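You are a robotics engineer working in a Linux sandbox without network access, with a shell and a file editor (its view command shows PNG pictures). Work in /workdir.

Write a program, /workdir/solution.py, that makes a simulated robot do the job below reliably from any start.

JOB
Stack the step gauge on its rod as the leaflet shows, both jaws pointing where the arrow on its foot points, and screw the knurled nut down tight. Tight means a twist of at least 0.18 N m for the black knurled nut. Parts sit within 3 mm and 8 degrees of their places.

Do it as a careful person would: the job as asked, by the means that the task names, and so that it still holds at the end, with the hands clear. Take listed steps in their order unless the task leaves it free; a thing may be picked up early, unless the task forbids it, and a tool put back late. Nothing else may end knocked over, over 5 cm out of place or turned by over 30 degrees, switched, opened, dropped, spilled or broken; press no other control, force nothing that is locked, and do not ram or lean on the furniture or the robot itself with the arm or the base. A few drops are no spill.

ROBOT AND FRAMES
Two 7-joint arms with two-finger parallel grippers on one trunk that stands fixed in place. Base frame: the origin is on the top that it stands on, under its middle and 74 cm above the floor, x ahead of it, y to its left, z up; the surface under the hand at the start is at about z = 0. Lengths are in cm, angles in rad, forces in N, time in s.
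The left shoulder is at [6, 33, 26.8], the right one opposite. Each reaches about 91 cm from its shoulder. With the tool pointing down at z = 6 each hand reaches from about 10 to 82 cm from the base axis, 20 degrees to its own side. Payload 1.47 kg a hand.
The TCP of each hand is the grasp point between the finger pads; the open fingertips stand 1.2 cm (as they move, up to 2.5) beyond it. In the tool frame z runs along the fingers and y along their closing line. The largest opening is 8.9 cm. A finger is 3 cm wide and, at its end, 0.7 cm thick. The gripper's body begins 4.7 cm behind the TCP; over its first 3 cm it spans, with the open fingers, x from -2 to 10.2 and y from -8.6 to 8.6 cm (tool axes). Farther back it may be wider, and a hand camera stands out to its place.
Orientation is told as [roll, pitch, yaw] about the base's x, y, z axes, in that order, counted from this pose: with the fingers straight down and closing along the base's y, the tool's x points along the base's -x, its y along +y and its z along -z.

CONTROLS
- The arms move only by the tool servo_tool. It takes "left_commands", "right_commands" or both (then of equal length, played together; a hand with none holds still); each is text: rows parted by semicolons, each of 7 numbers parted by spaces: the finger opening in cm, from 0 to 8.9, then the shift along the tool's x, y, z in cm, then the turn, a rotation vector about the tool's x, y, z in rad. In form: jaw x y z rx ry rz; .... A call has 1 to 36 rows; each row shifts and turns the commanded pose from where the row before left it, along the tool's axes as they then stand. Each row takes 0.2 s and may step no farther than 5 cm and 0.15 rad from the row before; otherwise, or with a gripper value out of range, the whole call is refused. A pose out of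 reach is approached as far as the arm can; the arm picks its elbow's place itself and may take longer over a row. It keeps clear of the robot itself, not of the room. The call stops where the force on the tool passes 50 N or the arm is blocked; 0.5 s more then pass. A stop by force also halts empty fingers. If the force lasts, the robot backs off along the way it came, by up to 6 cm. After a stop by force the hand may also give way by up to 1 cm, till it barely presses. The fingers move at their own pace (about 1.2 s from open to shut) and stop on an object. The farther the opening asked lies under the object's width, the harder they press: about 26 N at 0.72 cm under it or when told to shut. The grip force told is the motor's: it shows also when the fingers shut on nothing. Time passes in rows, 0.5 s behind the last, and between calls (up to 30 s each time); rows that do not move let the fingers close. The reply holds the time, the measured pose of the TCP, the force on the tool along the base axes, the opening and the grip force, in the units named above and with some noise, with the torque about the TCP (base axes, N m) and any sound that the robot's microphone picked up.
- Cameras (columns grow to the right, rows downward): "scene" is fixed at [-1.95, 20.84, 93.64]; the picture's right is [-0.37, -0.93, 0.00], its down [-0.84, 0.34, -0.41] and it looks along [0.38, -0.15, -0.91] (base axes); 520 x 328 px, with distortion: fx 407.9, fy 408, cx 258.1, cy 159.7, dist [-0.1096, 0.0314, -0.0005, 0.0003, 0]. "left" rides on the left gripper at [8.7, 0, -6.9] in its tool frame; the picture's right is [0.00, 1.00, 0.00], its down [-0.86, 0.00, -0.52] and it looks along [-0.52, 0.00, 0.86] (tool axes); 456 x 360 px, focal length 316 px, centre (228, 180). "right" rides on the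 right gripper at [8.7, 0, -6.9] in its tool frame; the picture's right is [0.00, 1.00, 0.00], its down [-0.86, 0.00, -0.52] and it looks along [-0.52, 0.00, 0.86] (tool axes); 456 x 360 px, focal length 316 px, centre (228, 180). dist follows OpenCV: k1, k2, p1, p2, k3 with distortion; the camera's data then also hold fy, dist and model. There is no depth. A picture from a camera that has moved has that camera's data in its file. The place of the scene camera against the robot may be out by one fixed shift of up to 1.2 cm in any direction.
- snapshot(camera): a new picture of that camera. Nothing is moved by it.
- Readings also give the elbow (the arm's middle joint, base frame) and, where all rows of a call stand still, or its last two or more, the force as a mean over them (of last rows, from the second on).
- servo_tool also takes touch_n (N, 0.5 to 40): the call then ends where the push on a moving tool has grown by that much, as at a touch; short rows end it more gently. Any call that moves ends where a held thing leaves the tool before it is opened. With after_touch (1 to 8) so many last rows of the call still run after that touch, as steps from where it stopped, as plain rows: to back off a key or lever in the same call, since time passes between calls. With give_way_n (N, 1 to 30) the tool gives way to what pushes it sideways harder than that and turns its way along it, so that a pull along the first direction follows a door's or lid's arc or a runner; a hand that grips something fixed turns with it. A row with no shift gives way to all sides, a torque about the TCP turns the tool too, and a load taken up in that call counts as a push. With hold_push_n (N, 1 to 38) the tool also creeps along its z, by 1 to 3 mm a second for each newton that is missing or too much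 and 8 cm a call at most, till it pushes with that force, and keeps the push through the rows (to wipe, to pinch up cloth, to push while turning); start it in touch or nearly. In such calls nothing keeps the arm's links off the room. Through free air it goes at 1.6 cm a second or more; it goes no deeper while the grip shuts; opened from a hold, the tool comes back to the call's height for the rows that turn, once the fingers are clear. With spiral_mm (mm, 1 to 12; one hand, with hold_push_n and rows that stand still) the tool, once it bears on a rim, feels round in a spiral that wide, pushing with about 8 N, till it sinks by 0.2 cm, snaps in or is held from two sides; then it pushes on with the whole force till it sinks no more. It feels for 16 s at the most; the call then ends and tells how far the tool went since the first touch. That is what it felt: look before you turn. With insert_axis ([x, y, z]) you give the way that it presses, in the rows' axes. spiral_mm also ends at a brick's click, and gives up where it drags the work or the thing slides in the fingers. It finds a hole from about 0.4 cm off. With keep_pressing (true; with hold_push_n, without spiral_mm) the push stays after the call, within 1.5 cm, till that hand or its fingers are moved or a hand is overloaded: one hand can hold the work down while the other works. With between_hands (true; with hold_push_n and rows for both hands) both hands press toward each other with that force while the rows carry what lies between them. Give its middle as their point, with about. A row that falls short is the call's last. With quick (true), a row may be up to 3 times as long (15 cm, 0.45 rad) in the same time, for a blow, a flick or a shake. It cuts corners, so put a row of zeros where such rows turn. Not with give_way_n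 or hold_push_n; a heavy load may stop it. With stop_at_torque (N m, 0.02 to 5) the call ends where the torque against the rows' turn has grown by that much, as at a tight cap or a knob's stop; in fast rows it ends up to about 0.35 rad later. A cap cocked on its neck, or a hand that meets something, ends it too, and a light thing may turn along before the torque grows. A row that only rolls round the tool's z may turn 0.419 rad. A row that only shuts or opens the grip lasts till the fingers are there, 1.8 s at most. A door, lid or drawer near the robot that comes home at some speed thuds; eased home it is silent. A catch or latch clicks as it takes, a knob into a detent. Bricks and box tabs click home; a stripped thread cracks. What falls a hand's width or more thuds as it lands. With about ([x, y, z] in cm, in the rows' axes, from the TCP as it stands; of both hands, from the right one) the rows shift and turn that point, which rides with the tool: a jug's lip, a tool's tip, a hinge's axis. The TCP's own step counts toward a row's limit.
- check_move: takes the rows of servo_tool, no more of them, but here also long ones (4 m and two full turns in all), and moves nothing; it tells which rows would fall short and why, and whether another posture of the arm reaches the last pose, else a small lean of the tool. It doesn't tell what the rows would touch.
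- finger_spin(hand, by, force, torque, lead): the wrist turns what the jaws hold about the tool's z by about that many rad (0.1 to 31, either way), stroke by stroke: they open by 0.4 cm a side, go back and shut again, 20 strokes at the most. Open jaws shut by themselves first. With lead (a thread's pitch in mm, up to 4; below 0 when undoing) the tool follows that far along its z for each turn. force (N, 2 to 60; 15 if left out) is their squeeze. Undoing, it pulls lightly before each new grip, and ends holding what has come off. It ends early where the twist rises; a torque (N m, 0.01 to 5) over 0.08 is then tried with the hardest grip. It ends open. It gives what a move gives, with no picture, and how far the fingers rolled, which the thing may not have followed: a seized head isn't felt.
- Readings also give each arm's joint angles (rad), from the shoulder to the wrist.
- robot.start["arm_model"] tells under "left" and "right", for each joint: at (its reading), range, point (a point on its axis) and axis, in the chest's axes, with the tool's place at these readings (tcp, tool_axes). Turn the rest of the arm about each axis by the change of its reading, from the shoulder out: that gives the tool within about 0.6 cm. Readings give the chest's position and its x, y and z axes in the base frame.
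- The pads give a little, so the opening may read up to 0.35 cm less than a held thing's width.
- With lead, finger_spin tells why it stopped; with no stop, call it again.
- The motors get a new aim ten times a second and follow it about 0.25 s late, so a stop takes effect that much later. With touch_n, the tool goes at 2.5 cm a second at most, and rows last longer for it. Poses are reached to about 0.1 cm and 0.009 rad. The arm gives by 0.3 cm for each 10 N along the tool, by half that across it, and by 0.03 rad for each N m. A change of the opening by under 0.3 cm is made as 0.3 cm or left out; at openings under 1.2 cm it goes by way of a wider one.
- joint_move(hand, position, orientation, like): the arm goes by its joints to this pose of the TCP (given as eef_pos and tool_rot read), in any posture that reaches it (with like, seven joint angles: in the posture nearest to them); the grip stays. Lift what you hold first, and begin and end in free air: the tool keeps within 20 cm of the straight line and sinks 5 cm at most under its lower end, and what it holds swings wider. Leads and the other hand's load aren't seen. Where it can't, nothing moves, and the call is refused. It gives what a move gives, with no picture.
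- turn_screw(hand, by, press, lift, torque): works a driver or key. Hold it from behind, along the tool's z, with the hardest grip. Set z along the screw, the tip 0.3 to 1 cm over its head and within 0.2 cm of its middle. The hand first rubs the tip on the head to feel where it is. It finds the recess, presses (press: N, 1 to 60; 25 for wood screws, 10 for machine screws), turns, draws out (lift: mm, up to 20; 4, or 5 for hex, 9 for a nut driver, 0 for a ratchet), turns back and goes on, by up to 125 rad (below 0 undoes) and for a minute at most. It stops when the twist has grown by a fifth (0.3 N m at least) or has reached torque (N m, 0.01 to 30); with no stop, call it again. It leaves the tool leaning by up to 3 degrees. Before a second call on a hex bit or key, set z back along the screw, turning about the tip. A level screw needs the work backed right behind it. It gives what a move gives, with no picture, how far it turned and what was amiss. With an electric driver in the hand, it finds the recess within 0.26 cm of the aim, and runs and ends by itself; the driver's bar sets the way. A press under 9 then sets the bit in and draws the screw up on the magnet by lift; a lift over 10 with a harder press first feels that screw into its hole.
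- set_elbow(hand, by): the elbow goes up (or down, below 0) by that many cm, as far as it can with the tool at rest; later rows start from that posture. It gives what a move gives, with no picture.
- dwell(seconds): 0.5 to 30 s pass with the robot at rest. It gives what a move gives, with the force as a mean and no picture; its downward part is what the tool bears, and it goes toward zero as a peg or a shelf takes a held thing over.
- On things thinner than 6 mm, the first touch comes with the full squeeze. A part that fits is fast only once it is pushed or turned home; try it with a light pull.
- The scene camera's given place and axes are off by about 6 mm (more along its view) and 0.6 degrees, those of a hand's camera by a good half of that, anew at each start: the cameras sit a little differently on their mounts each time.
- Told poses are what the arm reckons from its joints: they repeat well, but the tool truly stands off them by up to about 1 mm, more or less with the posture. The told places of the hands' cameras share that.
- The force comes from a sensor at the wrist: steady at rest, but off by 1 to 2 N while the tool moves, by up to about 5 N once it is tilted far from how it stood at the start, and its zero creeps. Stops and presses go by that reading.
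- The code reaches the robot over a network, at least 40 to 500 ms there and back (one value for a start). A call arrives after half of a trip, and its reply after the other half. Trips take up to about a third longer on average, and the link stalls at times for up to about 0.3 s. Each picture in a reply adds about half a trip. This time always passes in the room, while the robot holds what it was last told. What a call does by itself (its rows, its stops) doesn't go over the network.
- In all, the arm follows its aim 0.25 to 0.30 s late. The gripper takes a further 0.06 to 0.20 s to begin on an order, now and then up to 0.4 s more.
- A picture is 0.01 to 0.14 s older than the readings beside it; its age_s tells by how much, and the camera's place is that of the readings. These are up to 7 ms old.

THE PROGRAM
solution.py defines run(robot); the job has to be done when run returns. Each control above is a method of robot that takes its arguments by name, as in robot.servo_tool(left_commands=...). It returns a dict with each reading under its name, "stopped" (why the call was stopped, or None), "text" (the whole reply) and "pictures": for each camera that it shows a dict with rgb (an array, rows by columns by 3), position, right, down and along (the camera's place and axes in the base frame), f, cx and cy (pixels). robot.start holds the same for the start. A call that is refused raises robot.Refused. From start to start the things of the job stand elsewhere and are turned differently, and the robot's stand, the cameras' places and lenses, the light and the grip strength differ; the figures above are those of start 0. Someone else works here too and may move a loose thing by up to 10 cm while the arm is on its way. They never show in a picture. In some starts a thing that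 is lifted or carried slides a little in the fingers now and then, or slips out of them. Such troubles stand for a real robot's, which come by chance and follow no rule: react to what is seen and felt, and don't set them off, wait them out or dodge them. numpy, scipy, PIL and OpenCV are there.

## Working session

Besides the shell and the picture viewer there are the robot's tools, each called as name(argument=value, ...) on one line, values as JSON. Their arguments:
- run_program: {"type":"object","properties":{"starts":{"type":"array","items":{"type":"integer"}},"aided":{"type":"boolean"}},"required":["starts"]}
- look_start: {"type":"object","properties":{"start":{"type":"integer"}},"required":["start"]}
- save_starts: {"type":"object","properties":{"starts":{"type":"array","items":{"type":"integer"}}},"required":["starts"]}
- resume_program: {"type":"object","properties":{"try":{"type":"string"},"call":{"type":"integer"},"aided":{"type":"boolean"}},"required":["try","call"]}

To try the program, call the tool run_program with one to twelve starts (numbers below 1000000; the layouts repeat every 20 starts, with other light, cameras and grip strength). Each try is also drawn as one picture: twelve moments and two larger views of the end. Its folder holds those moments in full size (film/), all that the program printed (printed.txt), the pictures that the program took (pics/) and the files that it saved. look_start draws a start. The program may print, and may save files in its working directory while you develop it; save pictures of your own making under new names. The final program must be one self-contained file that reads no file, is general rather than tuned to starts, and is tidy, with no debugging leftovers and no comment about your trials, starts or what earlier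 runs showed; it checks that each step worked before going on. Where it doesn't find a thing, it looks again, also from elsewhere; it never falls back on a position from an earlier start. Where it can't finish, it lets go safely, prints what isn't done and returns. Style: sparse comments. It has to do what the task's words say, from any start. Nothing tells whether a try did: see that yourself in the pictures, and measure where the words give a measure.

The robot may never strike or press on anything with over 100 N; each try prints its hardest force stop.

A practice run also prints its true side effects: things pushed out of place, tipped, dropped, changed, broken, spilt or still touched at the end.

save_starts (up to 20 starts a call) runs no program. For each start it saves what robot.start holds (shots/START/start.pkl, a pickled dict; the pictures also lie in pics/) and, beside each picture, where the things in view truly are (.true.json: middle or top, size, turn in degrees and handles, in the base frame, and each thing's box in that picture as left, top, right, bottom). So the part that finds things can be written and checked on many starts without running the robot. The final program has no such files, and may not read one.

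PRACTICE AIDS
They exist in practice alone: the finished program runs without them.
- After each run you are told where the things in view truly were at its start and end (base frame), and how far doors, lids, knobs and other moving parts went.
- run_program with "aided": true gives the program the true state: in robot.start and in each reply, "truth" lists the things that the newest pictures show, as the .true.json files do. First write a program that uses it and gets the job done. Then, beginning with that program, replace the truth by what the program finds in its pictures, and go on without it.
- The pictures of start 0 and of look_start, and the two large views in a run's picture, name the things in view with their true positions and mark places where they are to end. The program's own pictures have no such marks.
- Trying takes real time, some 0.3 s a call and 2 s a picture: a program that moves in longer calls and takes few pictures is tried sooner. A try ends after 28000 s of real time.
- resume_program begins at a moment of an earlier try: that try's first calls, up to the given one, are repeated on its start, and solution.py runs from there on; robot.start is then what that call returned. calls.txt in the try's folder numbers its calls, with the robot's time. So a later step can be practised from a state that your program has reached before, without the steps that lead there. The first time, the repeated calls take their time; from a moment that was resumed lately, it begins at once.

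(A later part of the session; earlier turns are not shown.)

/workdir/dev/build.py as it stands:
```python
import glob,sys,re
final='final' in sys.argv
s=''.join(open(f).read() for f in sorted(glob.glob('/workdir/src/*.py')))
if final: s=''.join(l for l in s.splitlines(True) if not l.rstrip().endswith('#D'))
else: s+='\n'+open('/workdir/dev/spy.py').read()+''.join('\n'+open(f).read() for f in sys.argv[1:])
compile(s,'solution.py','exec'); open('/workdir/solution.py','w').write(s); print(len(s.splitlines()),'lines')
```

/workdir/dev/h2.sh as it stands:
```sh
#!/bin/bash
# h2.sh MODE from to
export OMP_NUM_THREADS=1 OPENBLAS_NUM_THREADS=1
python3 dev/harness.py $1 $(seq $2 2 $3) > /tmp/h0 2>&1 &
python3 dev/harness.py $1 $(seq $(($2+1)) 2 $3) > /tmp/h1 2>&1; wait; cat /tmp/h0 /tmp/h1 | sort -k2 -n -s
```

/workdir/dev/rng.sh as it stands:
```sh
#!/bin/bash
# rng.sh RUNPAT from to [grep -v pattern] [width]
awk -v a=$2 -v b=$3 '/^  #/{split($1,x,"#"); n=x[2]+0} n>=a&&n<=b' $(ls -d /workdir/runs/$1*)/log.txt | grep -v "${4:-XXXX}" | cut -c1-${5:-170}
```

```bash
cd /workdir; time dev/h2.sh given 0 17 | cut -c1-260; python3 dev/build.py
```

```text
given 0 6s {'way': 1774, 'jumps': 113, 'carry': 299, 't follow': 1} |30L60. |jawR-0. |20L20. |10L-0. |jawR0 L0 |jawR0. |15L-0. |colR0. |nutR0. ok
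given 1 13s {'way': 2077, 'jumps': 143, 'carry': 380, 't follow': 2} |30R20. |jawR-0. |20L-30 L60 |20L0. |10L0. |jawR-0. |15L30. |colR14 L60 |colR-0. |nutR40 L40 |nutR-10 L60 |nutR0. ok
given 2 12s {'way': 2293, 'jumps': 135, 'carry': 379, 't follow': 2} |30L20. |jawR0. |20L60. |10L49. |jawR0. |15L-0. |colR0. |nutR30 L30 |nutL50 L-20 |nutR20. ok
given 3 7s {'way': 1935, 'jumps': 112, 'carry': 255, 't follow': 1} |30R60. |jawR-0. |20L20. |10L10. |jawR49 L0 |jawR-0. |15L0. |colL0. |nutR0. ok
given 4 9s {'way': 2127, 'jumps': 131, 'carry': 415, 't follow': 2} |30L-30 L60 |30L20. |jawR-0. |20L19. |10L0. |jawR4. |15L30. |colR-0 L60 |colR-0. |nutR0. ok
given 5 7s {'way': 1929, 'jumps': 120, 'carry': 345, 't follow': 1} |30L20. |jawL-0. |20L20. |10L0. |jawR-0. |15L-0. |colR10 L60 |colR-0. |nutR0. ok
given 6 8s {'way': 1920, 'jumps': 116, 'carry': 285, 't follow': 1} |30L30. |jawR0. |20L60. |10L10. |jawR-10. |15L-0. |colR0. |nutR8. ok
given 7 14s {'way': 2068, 'jumps': 126, 'carry': 480, 't follow': 2} |30L20. |jawR20 L20 |jawR-0. |20L20. |10L30 L-30 |10L-0. |jawR0 L10 |jawR-0. |15L30. |colR-0. |nutR0. ok
given 8 13s {'way': 2228, 'jumps': 135, 'carry': 461, 't follow': 2} |30L20. |jawL-0. |20L0. |10L-10. |jawR34 L40 |jawR0. |15L40 L-30 |15L-0. |colR0. |nutR27 L60 |nutR0. ok
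given 9 9s {'way': 2130, 'jumps': 139, 'carry': 433, 't follow': 2} |30L-30 L60 |30L20. |jawR0. |20L20. |10L10. |jawR0. |15L0. |colR10 L60 |colR0. |nutR-0 L0 |nutR-10 L60 |nutR-0. ok
given 10 10s {'way': 2199, 'jumps': 152, 'carry': 532, 't follow': 2} |30L20. |jawR0. |20L60. |10L60 L0 |10L0. |jawR14 L-10 |jawR-0. |15L50 L-20 |15L-0. |colR-0. |nutR10 L10 |nutR-10 L60 |nutR0. ok
given 11 13s {'way': 2013, 'jumps': 123, 'carry': 379, 't follow': 2} |30L60. |jawR0. |20L59. |10L10. |jawR-0. |15L30. |colR-0. |nutR39 L60 |nutR0. ok
given 12 7s {'way': 2106, 'jumps': 125, 'carry': 333, 't follow': 2} |30L20. |jawL0. |20L20. |10L54. |jawR-0. |15L60. |colL10 L60 |colL-0. |nutR0. ok
given 13 5s {'way': 1561, 'jumps': 100, 'carry': 210, 't follow': 1} |30L20. |jawR-0. |20L20. |10L0. |jawR7. |15L-0. |colR0. |nutR0. ok
given 14 37s {'way': 1904, 'jumps': 128, 'carry': 421, 't follow': 3} |30L20. |jawR-20 L-20 |jawR0. |20L60. |10L0. |jawR11 L-10 |jawR10. |15R60. |colR10. |nutR30. ok
given 15 9s {'way': 2038, 'jumps': 130, 'carry': 427, 't follow': 2} |30L20. |jawR20 L20 |jawR-0. |20L20. |10L-0. |jawR0. |15L-20 L60 |15L-0. |colR0. |nutR-0. ok
given 16 9s {'way': 2141, 'jumps': 142, 'carry': 508, 't follow': 2} |30L20. |jawR-0. |20L-30 L60 |20L20. |10L0. |jawR0. |15L50 L-30 |15L-0. |colR0. |nutR0 L60 |nutR-10 L60 |nutR0. ok
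given 17 7s {'way': 2414, 'jumps': 144, 'carry': 504, 't follow': 2} |30L50 L-30 |30L20. |jawR0. |20L-10 L60 |20R20. |10L10 L60 |10L-0. |jawR0. |15L60. |colR0. |nutR0. ok
1973 lines
real	1m51.418s
user	3m13.267s
sys	0m1.811s
```

run_program(starts=[220,221,222,223,224,213,216,219,234,237,230,231], aided=true)

```text
start 220: the program ran to its end; ended at 1378 s after 732 calls; force stops 0; side effects: none; picture: runs/018_start220/film.png
truly, at the start (base frame, cm): step gauge foot middle [34.2, 10.4, 7.3], turned -112.0 degrees; tall steel stacking block middle [42.8, 42.4, 1.2], turned -14.0 degrees; measuring jaw middle [42.2, -16.3, 0.5], turned 94.0 degrees; white ceramic stacking block middle [33.7, 36.4, 2.8], turned -25.0 degrees; grey carbide stacking block middle [43.6, 25.3, 2.3], turned 70.0 degrees; measuring jaw middle [26.8, -10.4, 2.3], turned -85.0 degrees; short steel stacking block middle [39.6, 32.4, 2.6], turned -138.0 degrees; blue thrust collar middle [31.5, -7.3, 2.3], turned 97.0 degrees; black knurled nut middle [33.0, -19.4, 2.6], turned -156.0 degrees; step gauge leaflet middle [59.0, 9.9, 13.3], turned -88.0 degrees; beige step gauge board middle [31.5, -12.5, 0.9], turned -85.0 degrees; grey step gauge board middle [37.2, 30.3, 0.9], turned -77.0 degrees
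truly, at the end (base frame, cm): step gauge foot middle [34.1, 10.4, 7.3], turned -114.0 degrees; tall steel stacking block middle [34.2, 10.4, 3.7], turned -114.0 degrees; measuring jaw middle [34.9, 12.2, 5.7], turned -114.0 degrees; white ceramic stacking block middle [34.1, 10.4, 7.2], turned 66.0 degrees; grey carbide stacking block middle [34.1, 10.4, 8.7], turned 66.0 degrees; measuring jaw middle [35.0, 12.2, 9.7], turned -115.0 degrees; short steel stacking block middle [34.1, 10.4, 10.9], turned 155.0 degrees; blue thrust collar middle [34.1, 10.4, 12.2], turned 179.0 degrees; black knurled nut middle [34.1, 10.4, 13.5], turned -93.0 degrees; yellow polishing cloth middle [10.0, -63.3, 1.9], its own corners [[4.5, -63.5, 0.1], [10.0, -71.5, 0.1], [15.1, -71.2, 0.5], [8.9, -49.4, 0.1]], 27% lying open

start 221: the program ran to its end; ended at 1088 s after 609 calls; force stops 0; side effects: none; picture: runs/018_start221/film.png
truly, at the start (base frame, cm): step gauge foot middle [26.7, 11.4, 7.3], turned 179.0 degrees; tall steel stacking block middle [28.4, 31.4, 3.3], turned -44.0 degrees; measuring jaw middle [35.1, -4.9, 2.3], turned 71.0 degrees; white ceramic stacking block middle [24.7, 37.9, 1.2], turned -162.0 degrees; grey carbide stacking block middle [31.9, 25.5, 2.3], turned 68.0 degrees; measuring jaw middle [26.6, -0.8, 2.3], turned -32.0 degrees; short steel stacking block middle [24.2, 24.1, 2.6], turned -170.0 degrees; blue thrust collar middle [22.2, -15.5, 1.2], turned -9.0 degrees; black knurled nut middle [17.1, -5.7, 1.4], turned -104.0 degrees; step gauge leaflet middle [51.6, 3.0, 13.3], turned -82.0 degrees; beige step gauge board middle [26.6, -7.4, 0.9], turned -105.0 degrees; grey step gauge board middle [23.6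, 27.4, 0.9], turned -80.0 degrees
truly, at the end (base frame, cm): step gauge foot middle [26.7, 11.4, 7.3], turned 179.0 degrees; tall steel stacking block middle [26.7, 11.4, 3.7], turned 89.0 degrees; measuring jaw middle [28.7, 11.3, 5.7], turned 178.0 degrees; white ceramic stacking block middle [26.7, 11.4, 7.2], turned 89.0 degrees; grey carbide stacking block middle [26.7, 11.4, 8.7], turned 179.0 degrees; measuring jaw middle [28.6, 11.4, 9.7], turned 178.0 degrees; short steel stacking block middle [26.7, 11.4, 10.9], turned 89.0 degrees; blue thrust collar middle [26.7, 11.4, 12.2], turned -52.0 degrees; black knurled nut middle [26.7, 11.4, 13.5], turned -169.0 degrees; yellow polishing cloth middle [5.1, -63.3, 1.9], its own corners [[-0.5, -63.5, 0.1], [5.0, -71.5, 0.1], [10.1, -71.2, 0.5], [4.0, -49.4, 0.1]], 27% lying open

start 222: the program ran to its end; ended at 1105 s after 541 calls; force stops 0; side effects: none; picture: runs/018_start222/film.png
truly, at the start (base frame, cm): step gauge foot middle [34.0, 1.3, 7.3], turned 5.0 degrees; tall steel stacking block middle [40.6, 29.3, 3.3], turned 43.0 degrees; measuring jaw middle [37.6, -11.1, 2.3], turned -73.0 degrees; white ceramic stacking block middle [44.6, 16.6, 1.2], turned 59.0 degrees; grey carbide stacking block middle [24.8, 14.1, 1.3], turned 51.0 degrees; measuring jaw middle [28.0, -10.9, 2.3], turned 99.0 degrees; short steel stacking block middle [34.7, 28.6, 2.5], turned -73.0 degrees; blue thrust collar middle [35.4, -23.7, 2.3], turned -101.0 degrees; black knurled nut middle [22.7, -20.1, 1.4], turned 79.0 degrees; grey step gauge board middle [33.6, 22.6, 0.9], turned -93.0 degrees; beige step gauge board middle [34.6, -15.5, 0.9], turned -107.0 degrees; step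 gauge leaflet middle [58.0, -4.9, 13.3], turned -96.0 degrees
truly, at the end (base frame, cm): step gauge foot middle [34.0, 1.3, 7.3], turned 5.0 degrees; tall steel stacking block middle [33.9, 1.3, 3.7], turned 95.0 degrees; measuring jaw middle [32.0, 1.1, 9.7], turned 5.0 degrees; white ceramic stacking block middle [34.0, 1.2, 7.2], turned 4.0 degrees; grey carbide stacking block middle [33.9, 1.3, 8.7], turned -85.0 degrees; measuring jaw middle [31.9, 1.1, 5.7], turned 4.0 degrees; short steel stacking block middle [33.9, 1.3, 10.9], turned -85.0 degrees; blue thrust collar middle [34.0, 1.3, 12.2], turned -23.0 degrees; black knurled nut middle [34.0, 1.3, 13.5], turned -79.0 degrees; yellow polishing cloth middle [10.0, -68.3, 1.9], its own corners [[4.5, -68.5, 0.1], [10.0, -76.5, 0.1], [15.1, -76.2, 0.5], [8.9, -54.4, 0.1]], 27% lying open

start 223: the program ran to its end; ended at 1297 s after 705 calls; force stops 0; side effects: none; picture: runs/018_start223/film.png
truly, at the start (base frame, cm): step gauge foot middle [34.2, -1.0, 7.3], turned -171.0 degrees; tall steel stacking block middle [42.8, 16.1, 1.2], turned 98.0 degrees; measuring jaw middle [41.9, -30.1, 1.3], turned 36.0 degrees; white ceramic stacking block middle [23.4, 18.1, 2.8], turned -148.0 degrees; grey carbide stacking block middle [34.4, 32.8, 0.5], turned 97.0 degrees; measuring jaw middle [31.2, -15.1, 2.3], turned -64.0 degrees; short steel stacking block middle [32.2, 21.4, 2.6], turned 41.0 degrees; blue thrust collar middle [24.6, -18.6, 2.3], turned 102.0 degrees; black knurled nut middle [32.7, -21.8, 2.6], turned 175.0 degrees; beige step gauge board middle [32.5, -22.4, 0.9], turned -84.0 degrees; step gauge leaflet middle [55.1, -2.9, 13.3], turned -93.0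 degrees; grey step gauge board middle [30.9, 21.9, 0.9], turned -83.0 degrees
truly, at the end (base frame, cm): step gauge foot middle [34.2, -1.0, 7.3], turned -171.0 degrees; tall steel stacking block middle [34.2, -1.0, 3.7], turned -171.0 degrees; measuring jaw middle [36.1, -0.6, 9.7], turned -171.0 degrees; white ceramic stacking block middle [34.2, -0.9, 7.2], turned 9.0 degrees; grey carbide stacking block middle [34.2, -0.9, 8.7], turned 98.0 degrees; measuring jaw middle [36.1, -0.7, 5.7], turned -171.0 degrees; short steel stacking block middle [34.2, -1.0, 10.9], turned 100.0 degrees; blue thrust collar middle [34.2, -1.0, 12.2], turned 40.0 degrees; black knurled nut middle [34.2, -1.0, 13.5], turned 156.0 degrees; yellow polishing cloth middle [10.0, -73.3, 1.9], its own corners [[4.5, -73.5, 0.1], [10.0, -81.5, 0.1], [15.1, -81.2, 0.5], [8.9, -59.4, 0.1]], 27% lying open

start 224: the program ran to its end; ended at 1406 s after 767 calls; force stops 0; side effects: none; picture: runs/018_start224/film.png
truly, at the start (base frame, cm): step gauge foot middle [23.5, 9.0, 7.3], turned -82.0 degrees; tall steel stacking block middle [28.9, 41.2, 1.2], turned -158.0 degrees; measuring jaw middle [34.5, -0.9, 2.3], turned -6.0 degrees; white ceramic stacking block middle [26.6, 18.9, 2.8], turned -24.0 degrees; grey carbide stacking block middle [31.2, 17.8, 0.5], turned 102.0 degrees; measuring jaw middle [39.8, -16.9, 1.8], turned 156.0 degrees; short steel stacking block middle [23.6, 31.9, 2.5], turned 79.0 degrees; blue thrust collar middle [21.0, -1.9, 1.1], turned -117.0 degrees; black knurled nut middle [27.5, -15.0, 2.6], turned -109.0 degrees; grey step gauge board middle [30.9, 29.0, 0.9], turned -67.0 degrees; step gauge leaflet middle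 [55.4, 10.7, 13.3], turned -90.0 degrees; beige step gauge board middle [30.5, -8.7, 0.9], turned -90.0 degrees
truly, at the end (base frame, cm): step gauge foot middle [23.5, 9.0, 7.3], turned -82.0 degrees; tall steel stacking block middle [23.5, 9.1, 3.7], turned -81.0 degrees; measuring jaw middle [23.2, 11.0, 5.7], turned -82.0 degrees; white ceramic stacking block middle [23.5, 9.0, 7.2], turned -172.0 degrees; grey carbide stacking block middle [23.5, 9.0, 8.7], turned 9.0 degrees; measuring jaw middle [23.2, 11.0, 9.7], turned -82.0 degrees; short steel stacking block middle [23.6, 9.0, 10.9], turned 98.0 degrees; blue thrust collar middle [23.5, 9.0, 12.2], turned 93.0 degrees; black knurled nut middle [23.5, 9.0, 13.5], turned 128.0 degrees; yellow polishing cloth middle [5.1, -63.3, 1.9], its own corners [[-0.5, -63.5, 0.1], [5.0, -71.5, 0.1], [10.1, -71.2, 0.5], [4.0, -49.4, 0.1]], 27% lying open
Not done: not seen to sit right: 30 mm steel block

start 213: the program ran to its end; ended at 913 s after 493 calls; force stops 0; side effects: none; picture: runs/018_start213/film.png
truly, at the start (base frame, cm): step gauge foot middle [34.3, -1.9, 7.3], turned -172.0 degrees; tall steel stacking block middle [36.1, 11.1, 3.3], turned -28.0 degrees; measuring jaw middle [43.5, -12.8, 2.0], turned -25.0 degrees; white ceramic stacking block middle [26.0, 24.7, 2.8], turned -156.0 degrees; grey carbide stacking block middle [26.2, 10.7, 2.3], turned 5.0 degrees; measuring jaw middle [31.3, -16.4, 2.3], turned 164.0 degrees; short steel stacking block middle [37.1, 17.0, 2.6], turned -24.0 degrees; blue thrust collar middle [35.7, -26.9, 2.3], turned 66.0 degrees; black knurled nut middle [39.6, -19.9, 2.6], turned 73.0 degrees; grey step gauge board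 middle [30.6, 17.2, 0.9], turned -99.0 degrees; beige step gauge board middle [34.0, -19.8, 0.9], turned -97.0 degrees; step gauge leaflet middle [59.4, -5.0, 13.3], turned -91.0 degrees
truly, at the end (base frame, cm): step gauge foot middle [34.3, -1.9, 7.3], turned -172.0 degrees; tall steel stacking block middle [34.3, -2.0, 3.7], turned -171.0 degrees; measuring jaw middle [36.3, -1.7, 9.7], turned -171.0 degrees; white ceramic stacking block middle [34.3, -1.9, 7.2], turned 8.0 degrees; grey carbide stacking block middle [34.3, -1.9, 8.7], turned -171.0 degrees; measuring jaw middle [36.3, -1.7, 5.7], turned -173.0 degrees; short steel stacking block middle [34.3, -1.9, 10.9], turned 99.0 degrees; blue thrust collar middle [34.3, -1.9, 12.2], turned 19.0 degrees; black knurled nut middle [34.3, -1.9, 13.5], turned -84.0 degrees; yellow polishing cloth middle [10.0, -73.3, 1.9], its own corners [[4.5, -73.5, 0.1], [10.0, -81.5, 0.1], [15.1, -81.2, 0.5], [8.9, -59.4, 0.1]], 27% lying open

start 216: the program ran to its end; ended at 1069 s after 603 calls; force stops 0; side effects: none; picture: runs/018_start216/film.png
truly, at the start (base frame, cm): step gauge foot middle [27.9, -9.2, 7.3], turned 13.0 degrees; tall steel stacking block middle [26.5, 15.0, 3.3], turned -143.0 degrees; measuring jaw middle [38.4, -25.0, 2.3], turned 81.0 degrees; white ceramic stacking block middle [26.4, 23.5, 2.8], turned 159.0 degrees; grey carbide stacking block middle [35.8, 19.7, 2.3], turned -61.0 degrees; measuring jaw middle [23.9, -32.3, 2.3], turned 44.0 degrees; short steel stacking block middle [38.7, 12.4, 1.2], turned 178.0 degrees; blue thrust collar middle [41.7, -35.3, 0.5], turned 59.0 degrees; black knurled nut middle [31.8, -24.2, 2.6], turned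 89.0 degrees; step gauge leaflet middle [53.5, -16.2, 13.3], turned -85.0 degrees; beige step gauge board middle [31.4, -28.3, 0.9], turned -98.0 degrees; grey step gauge board middle [29.4, 16.0, 0.9], turned -118.0 degrees
truly, at the end (base frame, cm): step gauge foot middle [27.9, -9.2, 7.3], turned 13.0 degrees; measuring jaw middle [26.0, -9.7, 9.7], turned 13.0 degrees; measuring jaw middle [26.0, -9.7, 5.7], turned 13.0 degrees; short steel stacking block middle [28.0, -9.3, 10.9], turned -167.0 degrees; black knurled nut middle [27.9, -9.2, 13.5], turned -14.0 degrees; yellow polishing cloth middle [5.0, -78.3, 1.9], its own corners [[-0.5, -78.5, 0.1], [5.0, -86.5, 0.1], [10.1, -86.2, 0.5], [3.9, -64.4, 0.1]], 27% lying open

start 219: the program ran to its end; ended at 1270 s after 610 calls; force stops 0; side effects: none; picture: runs/018_start219/film.png
truly, at the start (base frame, cm): step gauge foot middle [35.5, -6.0, 7.3], turned 14.0 degrees; tall steel stacking block middle [33.6, 19.0, 3.3], turned -86.0 degrees; measuring jaw middle [38.1, -24.3, 2.3], turned -40.0 degrees; white ceramic stacking block middle [38.6, 14.7, 2.8], turned -26.0 degrees; grey carbide stacking block middle [23.5, 9.0, 0.5], turned 50.0 degrees; measuring jaw middle [32.3, -17.5, 2.3], turned 72.0 degrees; short steel stacking block middle [40.8, 6.8, 0.8], turned 165.0 degrees; blue thrust collar middle [40.0, -30.2, 2.3], turned 159.0 degrees; black knurled nut middle [25.7, -27.2, 2.6], turned 9.0 degrees; beige step gauge board middle [32.9, -24.7, 0.9], turned -97.0 degrees; grey step gauge board middle [33.2, 17.4, 0.9], turned -97.0 degrees; step gauge leaflet middle [58.0, -1.8, 13.3], turned -97.0 degrees
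truly, at the end (base frame, cm): step gauge foot middle [35.5, -6.0, 7.3], turned 14.0 degrees; measuring jaw middle [33.6, -6.5, 5.7], turned 14.0 degrees; measuring jaw middle [33.6, -6.5, 9.7], turned 14.0 degrees; short steel stacking block middle [35.5, -6.0, 10.9], turned -167.0 degrees; blue thrust collar middle [35.5, -6.0, 12.2], turned 51.0 degrees; black knurled nut middle [35.5, -6.0, 13.5], turned -125.0 degrees; yellow polishing cloth middle [10.0, -78.3, 1.9], its own corners [[4.5, -78.5, 0.1], [10.0, -86.5, 0.1], [15.1, -86.2, 0.5], [8.9, -64.4, 0.1]], 27% lying open

start 234: the program ran to its end; ended at 1146 s after 645 calls; force stops 0; side effects: none; picture: runs/018_start234/film.png
truly, at the start (base frame, cm): step gauge foot middle [23.6, -12.5, 7.3], turned 6.0 degrees; tall steel stacking block middle [29.0, 12.1, 3.3], turned -43.0 degrees; measuring jaw middle [31.7, -24.3, 2.1], turned 14.0 degrees; white ceramic stacking block middle [20.6, -4.0, 1.2], turned -26.0 degrees; grey carbide stacking block middle [23.5, 7.5, 2.3], turned -167.0 degrees; measuring jaw middle [19.3, -26.2, 2.3], turned -15.0 degrees; short steel stacking block middle [15.2, -0.1, 1.2], turned 168.0 degrees; blue thrust collar middle [22.7, -35.8, 2.3], turned 19.0 degrees; black knurled nut middle [18.4, -37.0, 2.6], turned -65.0 degrees; step gauge leaflet middle [47.9, -10.6, 13.3], turned -87.0 degrees; grey step gauge board middle [23.8, 6.4, 0.9], turned -120.0 degrees; beige step gauge board middle [24.5, -30.0, 0.9], turned -74.0 degrees
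truly, at the end (base frame, cm): step gauge foot middle [23.6, -12.5, 7.3], turned 6.0 degrees; tall steel stacking block middle [23.6, -12.5, 3.7], turned -174.0 degrees; measuring jaw middle [21.7, -12.8, 9.7], turned 7.0 degrees; white ceramic stacking block middle [23.6, -12.5, 7.2], turned 96.0 degrees; grey carbide stacking block middle [23.6, -12.5, 8.7], turned 6.0 degrees; measuring jaw middle [21.7, -12.7, 5.7], turned 6.0 degrees; short steel stacking block middle [23.7, -12.5, 10.9], turned -174.0 degrees; blue thrust collar middle [23.6, -12.5, 12.2], turned 78.0 degrees; black knurled nut middle [23.6, -12.5, 13.5], turned -50.0 degrees

start 237: the program ran to its end; ended at 1417 s after 736 calls; force stops 0; side effects: none; picture: runs/018_start237/film.png
truly, at the start (base frame, cm): step gauge foot middle [34.7, 1.3, 7.3], turned 7.0 degrees; tall steel stacking block middle [30.9, 17.4, 3.3], turned -152.0 degrees; measuring jaw middle [41.1, -12.6, 2.3], turned -30.0 degrees; white ceramic stacking block middle [38.0, 28.3, 1.2], turned -59.0 degrees; grey carbide stacking block middle [24.3, 15.0, 2.3], turned -70.0 degrees; measuring jaw middle [29.0, -11.8, 2.3], turned 135.0 degrees; short steel stacking block middle [27.0, 30.9, 1.2], turned 8.0 degrees; blue thrust collar middle [30.7, -25.7, 2.3], turned 87.0 degrees; black knurled nut middle [24.4, -19.5, 1.4], turned 86.0 degrees; beige step gauge board middle [34.3, -18.3, 0.9], turned -96.0 degrees; grey step gauge board middle [29.2, 21.6, 0.9], turned -66.0 degrees; step gauge leaflet middle [57.7, 9.3, 13.3], turned -92.0 degrees
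truly, at the end (base frame, cm): step gauge foot middle [34.7, 1.3, 7.3], turned 7.0 degrees; tall steel stacking block middle [34.7, 1.3, 3.7], turned 7.0 degrees; measuring jaw middle [32.7, 1.1, 9.7], turned 6.0 degrees; white ceramic stacking block middle [34.7, 1.3, 7.2], turned -173.0 degrees; grey carbide stacking block middle [34.7, 1.2, 8.7], turned -83.0 degrees; measuring jaw middle [32.7, 1.1, 5.7], turned 7.0 degrees; short steel stacking block middle [34.7, 1.2, 10.9], turned 97.0 degrees; blue thrust collar middle [34.6, 1.3, 12.2], turned -37.0 degrees; black knurled nut middle [34.7, 1.3, 13.5], turned 22.0 degrees; yellow polishing cloth middle [10.0, -68.3, 1.9], its own corners [[4.5, -68.5, 0.1], [10.0, -76.5, 0.1], [15.1, -76.2, 0.5], [8.9, -54.4, 0.1]], 27% lying open

start 230: the program ran to its end; ended at 1505 s after 781 calls; force stops 0; side effects: none; picture: runs/018_start230/film.png
truly, at the start (base frame, cm): step gauge foot middle [35.0, 9.8, 7.3], turned -162.0 degrees; tall steel stacking block middle [33.2, 32.6, 3.3], turned -30.0 degrees; measuring jaw middle [41.8, -14.2, 1.8], turned 116.0 degrees; white ceramic stacking block middle [24.0, 39.0, 1.2], turned -18.0 degrees; grey carbide stacking block middle [20.5, 29.6, 1.2], turned -96.0 degrees; measuring jaw middle [31.1, -7.8, 2.3], turned -162.0 degrees; short steel stacking block middle [40.1, 32.9, 1.2], turned 16.0 degrees; blue thrust collar middle [29.9, -21.1, 2.3], turned -73.0 degrees; black knurled nut middle [22.8, -19.9, 1.4], turned 159.0 degrees; step gauge leaflet middle [56.8, 1.9, 13.3], turned -93.0 degrees; beige step gauge board middle [32.3, -13.9, 0.9], turned -111.0 degrees; grey step gauge board middle [29.0, 27.6, 0.9],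 turned -97.0 degrees
truly, at the end (base frame, cm): step gauge foot middle [35.0, 9.8, 7.3], turned -162.0 degrees; tall steel stacking block middle [35.0, 9.8, 3.7], turned 18.0 degrees; measuring jaw middle [36.9, 10.4, 9.7], turned -162.0 degrees; white ceramic stacking block middle [35.0, 9.7, 7.2], turned -165.0 degrees; grey carbide stacking block middle [35.0, 9.7, 8.7], turned -162.0 degrees; measuring jaw middle [36.9, 10.3, 5.7], turned -162.0 degrees; short steel stacking block middle [35.1, 9.7, 10.9], turned -162.0 degrees; blue thrust collar middle [35.0, 9.8, 12.2], turned -121.0 degrees; black knurled nut middle [35.0, 9.8, 13.5], turned 89.0 degrees; yellow polishing cloth middle [10.1, -63.3, 1.9], its own corners [[4.5, -63.5, 0.1], [10.0, -71.5, 0.1], [15.1, -71.2, 0.5], [9.0, -49.4, 0.1]], 27% lying open

start 231: the program ran to its end; ended at 1147 s after 637 calls; force stops 0; side effects: none; picture: runs/018_start231/film.png
truly, at the start (base frame, cm): step gauge foot middle [25.3, 2.9, 7.3], turned -105.0 degrees; tall steel stacking block middle [17.3, 30.3, 1.2], turned 100.0 degrees; measuring jaw middle [31.7, -14.4, 2.3], turned 12.0 degrees; white ceramic stacking block middle [33.7, 37.6, 1.2], turned -8.0 degrees; grey carbide stacking block middle [33.6, 30.2, 2.3], turned 38.0 degrees; measuring jaw middle [21.6, -18.9, 2.3], turned -179.0 degrees; short steel stacking block middle [23.7, 25.0, 2.5], turned 108.0 degrees; blue thrust collar middle [31.9, -21.4, 2.3], turned 106.0 degrees; black knurled nut middle [22.3, -28.9, 1.2], turned 171.0 degrees; step gauge leaflet middle [52.9, 2.1, 13.3], turned -92.0 degrees; grey step gauge board middle [29.6, 26.2, 0.9], turned -79.0 degrees; beige step gauge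 board middle [29.3, -18.5, 0.9], turned -80.0 degrees
truly, at the end (base frame, cm): step gauge foot middle [25.3, 2.9, 7.3], turned -105.0 degrees; tall steel stacking block middle [25.3, 2.9, 3.7], turned 75.0 degrees; measuring jaw middle [25.8, 4.8, 5.7], turned -106.0 degrees; white ceramic stacking block middle [25.3, 2.9, 7.2], turned 165.0 degrees; grey carbide stacking block middle [25.3, 2.9, 8.7], turned 75.0 degrees; measuring jaw middle [25.8, 4.8, 9.7], turned -106.0 degrees; short steel stacking block middle [25.3, 2.9, 10.9], turned 164.0 degrees; blue thrust collar middle [25.2, 2.9, 12.2], turned 120.0 degrees; black knurled nut middle [25.3, 2.9, 13.5], turned -43.0 degrees; yellow polishing cloth middle [5.0, -68.3, 1.9], its own corners [[-0.5, -68.5, 0.1], [5.0, -76.5, 0.1], [10.1, -76.2, 0.5], [3.9, -54.4, 0.1]], 27% lying open
```

```bash
cd /workdir; cp -r src dev/src_018; cat dev/sm.py; python3 dev/sm.py 018 | cut -c1-900
```

```text
import sys,glob,re
for pat in sys.argv[1:]:
  for d in sorted(glob.glob('/workdir/runs/'+pat+'*')):
    try: L=open(d+'/log.txt').read().splitlines()
    except Exception: continue
    out=[]; n=0
    for l in L:
        m=re.match(r'  #(\d+)',l)
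        if m: n=int(m[1])
        t=None
        if l.startswith('pick'):
            m=re.match(r'pick (\S+).* (left|right) lean (\S+)',l); t='| %s%s%d'%(m[1],m[2][0].upper(),float(m[3]))
        elif l.startswith('place'): t='M' if 'True' in l else 'L'+l.split()[3]
        elif l.startswith('TROUBLE'): t='!#%d[%s]'%(n,l[8:60].replace('the ',''))
        elif l.startswith('SLID'): t='SLID#%d'%n
        elif l.startswith('drag'): t='DRAG#%d'%n
        elif l.startswith('search') : t='s'
        elif l.startswith('seated'):
            v=[float(x) for x in re.findall(r'-?\d+\.\d*',l)]; t='(%.2f %.2f)'%(v[0],(v[1]**2+v[2]**2)**.5) if abs(v[0])>.15 or (v[1]**2+v[2]**2)**.5>.25 else 'ok'
        elif l.startswith('  REFUSED'): t='R'
        elif l.startswith('lens'): t='SURVEY'
        elif l.startswith(('END','NUT','NOTE')): t=l[:60]
        if t:
            if out and out[-1][0]==t: out[-1][1]+=1
            else: out.append([t,1])
    s=' '.join(t+('x%d'%k if k>1 else '') for t,k in out).replace(' M s ok','.').replace(' M s ',' M ')
    print(d.split('/')[-1][4:].replace('start',''),s if len(s)<900 else s[:600]+' ... '+s[-250:])
213 SURVEY | 30L20. | jawR0. | 20L20. | 10L0. | jawR6. | 15L0. | collarR0. | nutR0. END 8 79.185463464
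216 SURVEY | 30L20 M R SLID#68 s (0.16 0.02) | jawR20 L20 | jawR0 M SLID#144 s ok R | 20L20 !#197[20 mm ceramic block is not where it was] SURVEY | 20L20 M SLID#256 s ok | 10L0. | jawR0. | 15L-20 L60 | 15L0. | collarR0. | nutR0 M SLID#539 s ok END 8 125.132133235
219 SURVEY | 30L20 M SLID#59 s (3.75 0.15) !#93[30 mm steel block stops 3.8 cm off its seat] M (3.68 0.14) !#131[30 mm steel block stops 3.7 cm off its seat] L20 | 30R21. | jawR0. | 20L20. | 10L0. | jawR0. | 15L0. | collarR0. | nutR20. END 8 104.209873649
220 SURVEY | 30L60. | jawR0 L0 | jawR0 M (-0.61 0.44) !#204[jaw stops -0.6 cm off its seat] M (-0.62 0.03) !#247[jaw stops -0.6 cm off its seat] L0 R | jawR0 M (-0.01 0.25) | 20L20 M SLID#350 s ok | 10L0. | jawR0 M sx2 (-0.05 0.28) | 15L0. | collarR0 M sx2 (-0.02 0.32) | nutR0 M sx3 (-0.07 0.27) END 8 89.891649736
221 SURVEY | 30R20. | jawR0. | 20R60 M R s ok | 10L0. | jawR0. | 15L30 M R s ok | collarR14 L50 R | collarR0. | nutR40 L40 | nutR-10 L60 | nutR0. END 8 96.150081461
222 SURVEY | 30L20. | jawR0. | 20L60. | 10L48 M R s ok | jawR0. | 15L0. | collarR0. | nutR30 L30 SLID#443 | nutR60. END 8 83.619088395
223 SURVEY | 30R60 SLID#59 M SLID#63 s (10.59 0.17) !#101[30 mm steel block stops 10.6 cm off its seat] L50 | 30L60 !#132[30 mm steel block has slipped out] SURVEY | 30L60. | jawR0. R | 20L20. | 10L10. | jawR49 L0 | jawR0 !#426[jaw has slipped out] SURVEY | jawR0. | 15L0. | collarL0. | nutR0. END 8 153.52395943
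224 SURVEY | 30L-30 !#54[fingers missed 30 mm steel block] SURVEY | 30L-30 L60 | 30L20 !#139[30 mm steel block has slipped out] SURVEY | 30L20 M SLID#200 s ok | jawR0. | 20L17. | 10L0. | jawR14. | 15L30. | collarR0 L60 !#545[collar has slipped out] SURVEY | collarR0. | nutR0 !#643[nut has slipped out] SURVEY | nutR0. NOTE not seen to sit right: 30 mm steel block END 8 182.83844388
230 SURVEY | 30L20. | jawR0. | 20L60 M SLID#177 s ok | 10L60 L0 R SLID#250 | 10L1. | jawR15 L-10 | jawR0 !#340[jaw has slipped out] SURVEY | jawR0 M SLID#398 s ok | 15L50 L-20 | 15L0 M !#477[15 mm steel block has slipped out] SURVEY | 15L-10 !#531[15 mm steel block has slipped out] SURVEY | 15L0. | collarR0 M SLID#643 s (0.22 0.00) | nutR-30 L-30 | nutR60 M SLID#715 s ok END 8 157.929513132
231 SURVEY | 30L60 M R s ok | jawR0 !#127[jaw has slipped out] SURVEY | jawR0 M SLID#184 s ok | 20L60. | 10L10. | jawR29 L40 | jawR0. | 15L30 M R SLID#445 s ok | collarR0 M (-0.23 0.06) | nutR39 L60 SLID#544 | nutR0. END 8 120.939742731
234 SURVEY | 30L20. | jawR-20 L-20 | jawR0. | 20L50 L-20 | 20L20. | 10L0. | jawL20 L-10 | jawL0. | 15R60 R M R s ok | collarR20. !#526[nut is not where it was] SURVEY | nutR20. END 8 123.199340535
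237 SURVEY !#46[30 mm steel block is not where it was] SURVEY | 30L20 M !#104[30 mm steel block has slipped out] SURVEY | 30L20. | jawR0. | 20R60. | 10L0 SLID#329 M SLID#333 s ok | jawR0. | 15L50 L-30 | 15L0 !#462[15 mm steel block has slipped out] SURVEY | 15L0. | collarL0. R | nutL-10 L60 R | nutR20. END 8 222.224131888
```

```bash
cd /workdir; dev/rng.sh 018_start219 50 135 'servo\|snapshot' 170
```

```text
taken 30 mm s err [-0.   -0.03 -0.05] t0.1/0.0 score 9.7 0.84 340
DBG still 0.71
DBG moved 0.70 0.82
held 30 mm s err [ 0.02 -0.01 -0.09] t0.2/0.0 score 0.0 0.00
place True lean 20 [35.83 -7.54  5.19]
  #56 160s joint l [34.93, 19.21, 22.97] [0.0, 0.351, 0.073] F [0.1, -0.2, -0.7] T [0.02, -0.04, -0.02] w 2.4 27.8   dq 0.00
  #57 167s joint l [35.74, -7.53, 23.0] [0.004, 0.347, -1.324] F [0.2, 0.1, -0.3] T [-0.07, 0.02, 0.0] w 2.4 27.0   dq 0.05
  #58 168s joint l [35.73, -7.57, 20.2] [0.004, 0.345, -1.324] F [0.2, -0.2, -0.3] T [-0.04, 0.0, -0.01] w 2.4 27.8   dq 0.06
DBG still 0.50
DBG moved 0.58 0.72
SLID
held 30 mm s err [-0.02  0.05  0.05] t0.7/0.0 score 0.0 0.00
foot1 foot err [-0.02  0.   -0.01] yaw 0.28 t0.0 score 25.0 0.92 0.9239222696530257
foot foot err [-0.   -0.05 -0.  ] yaw 0.20 t0.0 score 29.1 0.00
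DBG still 0.59
DBG moved 0.58 0.75
held 30 mm s err [-0.03  0.07 -0.02] t0.0/1.0 score 0.0 0.00
foot1 foot err [-0.03  0.02 -0.01] yaw 0.37 t0.0 score 24.9 0.90 0.8999801474597674
foot foot err [-0.   -0.05 -0.  ] yaw 0.23 t0.0 score 29.1 0.00
search [0. 0. 0.]
  feel 12.65 12.68 [ 0.  -0.2 -0.1] [0. 0. 0.]
  feel 12.51 12.52 [ 0.  -0.3  0.2] [0. 0. 0.]
  feel 12.38 12.37 [0.4 0.1 0.1] [0. 0. 0.]
  feel 12.25 12.24 [0.2 0.1 0. ] [0. 0. 0.]
  feel 12.11 12.10 [ 0.2 -0.1 -0.1] [0. 0. 0.]
  feel 11.97 11.97 [ 0.2 -0.2 -0.1] [0. 0. 0.]
  feel 11.83 11.93 [ 0.4 -0.3 -0.1] [0. 0. 0.]
  feel 11.69 11.65 [0.  0.  0.1] [0. 0. 0.]
  feel 11.56 11.53 [0.3 0.2 0.2] [0. 0. 0.]
  feel 11.43 11.42 [ 0.  -0.4  0.3] [0. 0. 0.]
  feel 11.30 11.31 [ 0.  -0.1 -0.1] [0. 0. 0.]
  feel 11.16 11.15 [ 0.  -0.1  0. ] [0. 0. 0.]
down 8.7 True [ 0.4 -0.5  0. ] [0. 0. 0.]
down 6.2 True [ 0.9 -0.8  0.1] [ 0.01 -0.01  0.  ]
down 3.7 True [0.1 0.5 4.1] [ 0.02 -0.02  0.  ]
down 1.4 False [ 0.4 -0.2  1.5] [ 0.02 -0.01  0.  ]
  feel 3.86 3.87 [ 2.7 -1.6  0.6] [ 0.03 -0.01  0.  ]
  feel 3.75 3.87 [ 0.1 -0.4  4.7] [ 0.06 -0.04  0.  ]
  feel 3.75 3.85 [ 0.6 -0.5  4.2] [ 0.06 -0.04  0.  ]
  feel 3.74 3.85 [-0.3  0.5  5.4] [ 0.09 -0.06  0.  ]
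  feel 3.77 3.79 [ 1.5 -1.6  1.7] [ 0.07 -0.03  0.  ]
  feel 3.68 3.75 [-0.3  1.8  4.5] [ 0.11 -0.07  0.  ]
  feel 3.68 3.75 [ 1.2 -0.7  1.6] [ 0.1  -0.02  0.  ]
  feel 3.60 3.75 [ 0.3 -0.3  4. ] [ 0.12 -0.03  0.  ]
  feel 3.58 3.75 [ 0.2 -0.2  4.2] [ 0.12 -0.03  0.  ]
  feel 3.57 3.75 [ 0.3 -0.3  4.1] [ 0.12 -0.03  0.  ]
  feel 3.56 3.75 [ 0.4 -0.4  4.1] [ 0.12 -0.03  0.  ]
  feel 3.55 3.75 [ 0.3 -0.3  4.1] [ 0.14 -0.05  0.  ]
seated 3.75 [ 0.14 -0.05  0.  ]
probe F [ 0.2 -0.4  3.5] T [ 0.28  0.05 -0.01] part-foot [0.  0.  7.5] tilt 1 foot [35.5, -6.0, 7.3] 14.0 0
TROUBLE the 30 mm steel block stops 3.8 cm off its seat
DBG still 0.59
DBG moved 0.56 0.71
held 30 mm s err [ 0.04  0.01 -0.  ] t0.0/2.0 score 0.0 0.00
place True lean 18 [35.81 -7.44  5.3 ]
  #97 226s joint r [24.1, -59.97, 35.99] [0.0, 0.0, -2.601] F [0.1, 0.0, -0.2] T [-0.01, 0.02, 0.0] w 8.88 0.0   dq 0.05
  #98 227s joint l [35.67, -7.43, 20.19] [0.002, 0.323, -1.327] F [0.3, -0.1, -0.4] T [-0.04, 0.02, 0.0] w 2.4 27.3   dq 0.04
DBG still 0.58
DBG moved 0.57 0.72
held 30 mm s err [0.03 0.03 0.  ] t0.0/1.0 score 0.0 0.00
foot1 foot err [-0.02  0.   -0.01] yaw 0.14 t0.0 score 25.4 0.91 0.9084074471009866
foot foot err [-0.   -0.06 -0.  ] yaw 0.17 t0.0 score 29.1 0.00
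DBG still 0.60
DBG moved 0.59 0.75
held 30 mm s err [-0.01  0.04  0.02] t0.0/1.0 score 0.0 0.00
foot1 foot err [-0.02 -0.   -0.01] yaw 0.24 t0.0 score 26.4 0.94 0.9373539600109353
foot foot err [-0.   -0.05 -0.  ] yaw 0.20 t0.0 score 29.1 0.00
search [0. 0. 0.]
  feel 12.65 12.66 [ 0.1  0.1 -0.1] [0. 0. 0.]
  feel 12.51 12.51 [0.  0.1 0.1] [0. 0. 0.]
  feel 12.38 12.36 [-0.2 -0.3  0.1] [0. 0. 0.]
  feel 12.24 12.20 [-0.1  0.1  0.1] [0. 0. 0.]
  feel 12.11 12.06 [ 0.3 -0.1  0.2] [0. 0. 0.]
  feel 11.98 11.94 [0.2 0.1 0.3] [0. 0. 0.]
  feel 11.85 11.93 [0.3 0.  0.3] [0. 0. 0.]
  feel 11.73 11.72 [-0.1 -0.2  0.3] [0. 0. 0.]
  feel 11.60 11.56 [-0.2 -0.3  0.1] [0. 0. 0.]
  feel 11.47 11.42 [-0.2 -0.1  0. ] [0. 0. 0.]
  feel 11.33 11.29 [ 0.3 -0.1  0.2] [0. 0. 0.]
  feel 11.20 11.26 [ 0.2 -0.1  0.1] [0. 0. 0.]
  feel 11.07 11.05 [0.4 0.  0.2] [0. 0. 0.]
down 8.6 True [ 0.2 -0.6  0.3] [0. 0. 0.]
down 6.0 True [ 0.2 -0.3  0.2] [ 0.   -0.01  0.  ]
down 3.6 True [-0.2  0.1  4.3] [ 0.01 -0.01  0.  ]
down 1.4 False [ 1.  -0.8  0.9] [ 0.   -0.01  0.  ]
  feel 3.91 3.92 [ 2.9 -2.1  0.2] [ 0.02 -0.02  0.  ]
  feel 3.78 3.91 [ 0.4 -1.2  3.3] [ 0.06 -0.05  0.  ]
  feel 3.75 3.89 [ 0.5 -0.8  3.2] [ 0.07 -0.09  0.  ]
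  feel 3.71 3.69 [ 1.5  0.5 -0.6] [ 0.09 -0.12  0.  ]
  feel 3.57 3.69 [-0.3  4.   3.4] [ 0.11 -0.11  0.  ]
  feel 3.53 3.68 [0.1 1.5 3.5] [ 0.1  -0.03  0.  ]
  feel 3.50 3.68 [0.3 1.2 4. ] [0.11 0.01 0.  ]
  feel 3.49 3.68 [ 1.2 -2.1  3.1] [0.12 0.04 0.  ]
  feel 3.45 3.68 [ 0.8 -1.5  5.1] [ 0.14 -0.    0.  ]
seated 3.68 [ 0.14 -0.    0.  ]
probe F [ 0.9 -1.5  4.5] T [0.31 0.13 0.02] part-foot [0.  0.  7.4] tilt 1 foot [35.5, -6.0, 7.3] 14.0 0
TROUBLE the 30 mm steel block stops 3.7 cm off its seat
DBG still 0.59
DBG moved 0.60 0.75
held 30 mm s err [0.06 0.01 0.01] t0.0/2.0 score 0.0 0.00
place False lean 20 [19.46 -9.41  3.09]
  #135 283s joint r [24.1, -59.97, 35.99] [0.0, 0.0, -2.601] F [0.1, 0.0, -0.3] T [-0.01, 0.0, -0.01] w 8.88 0.1   dq 0.05
```

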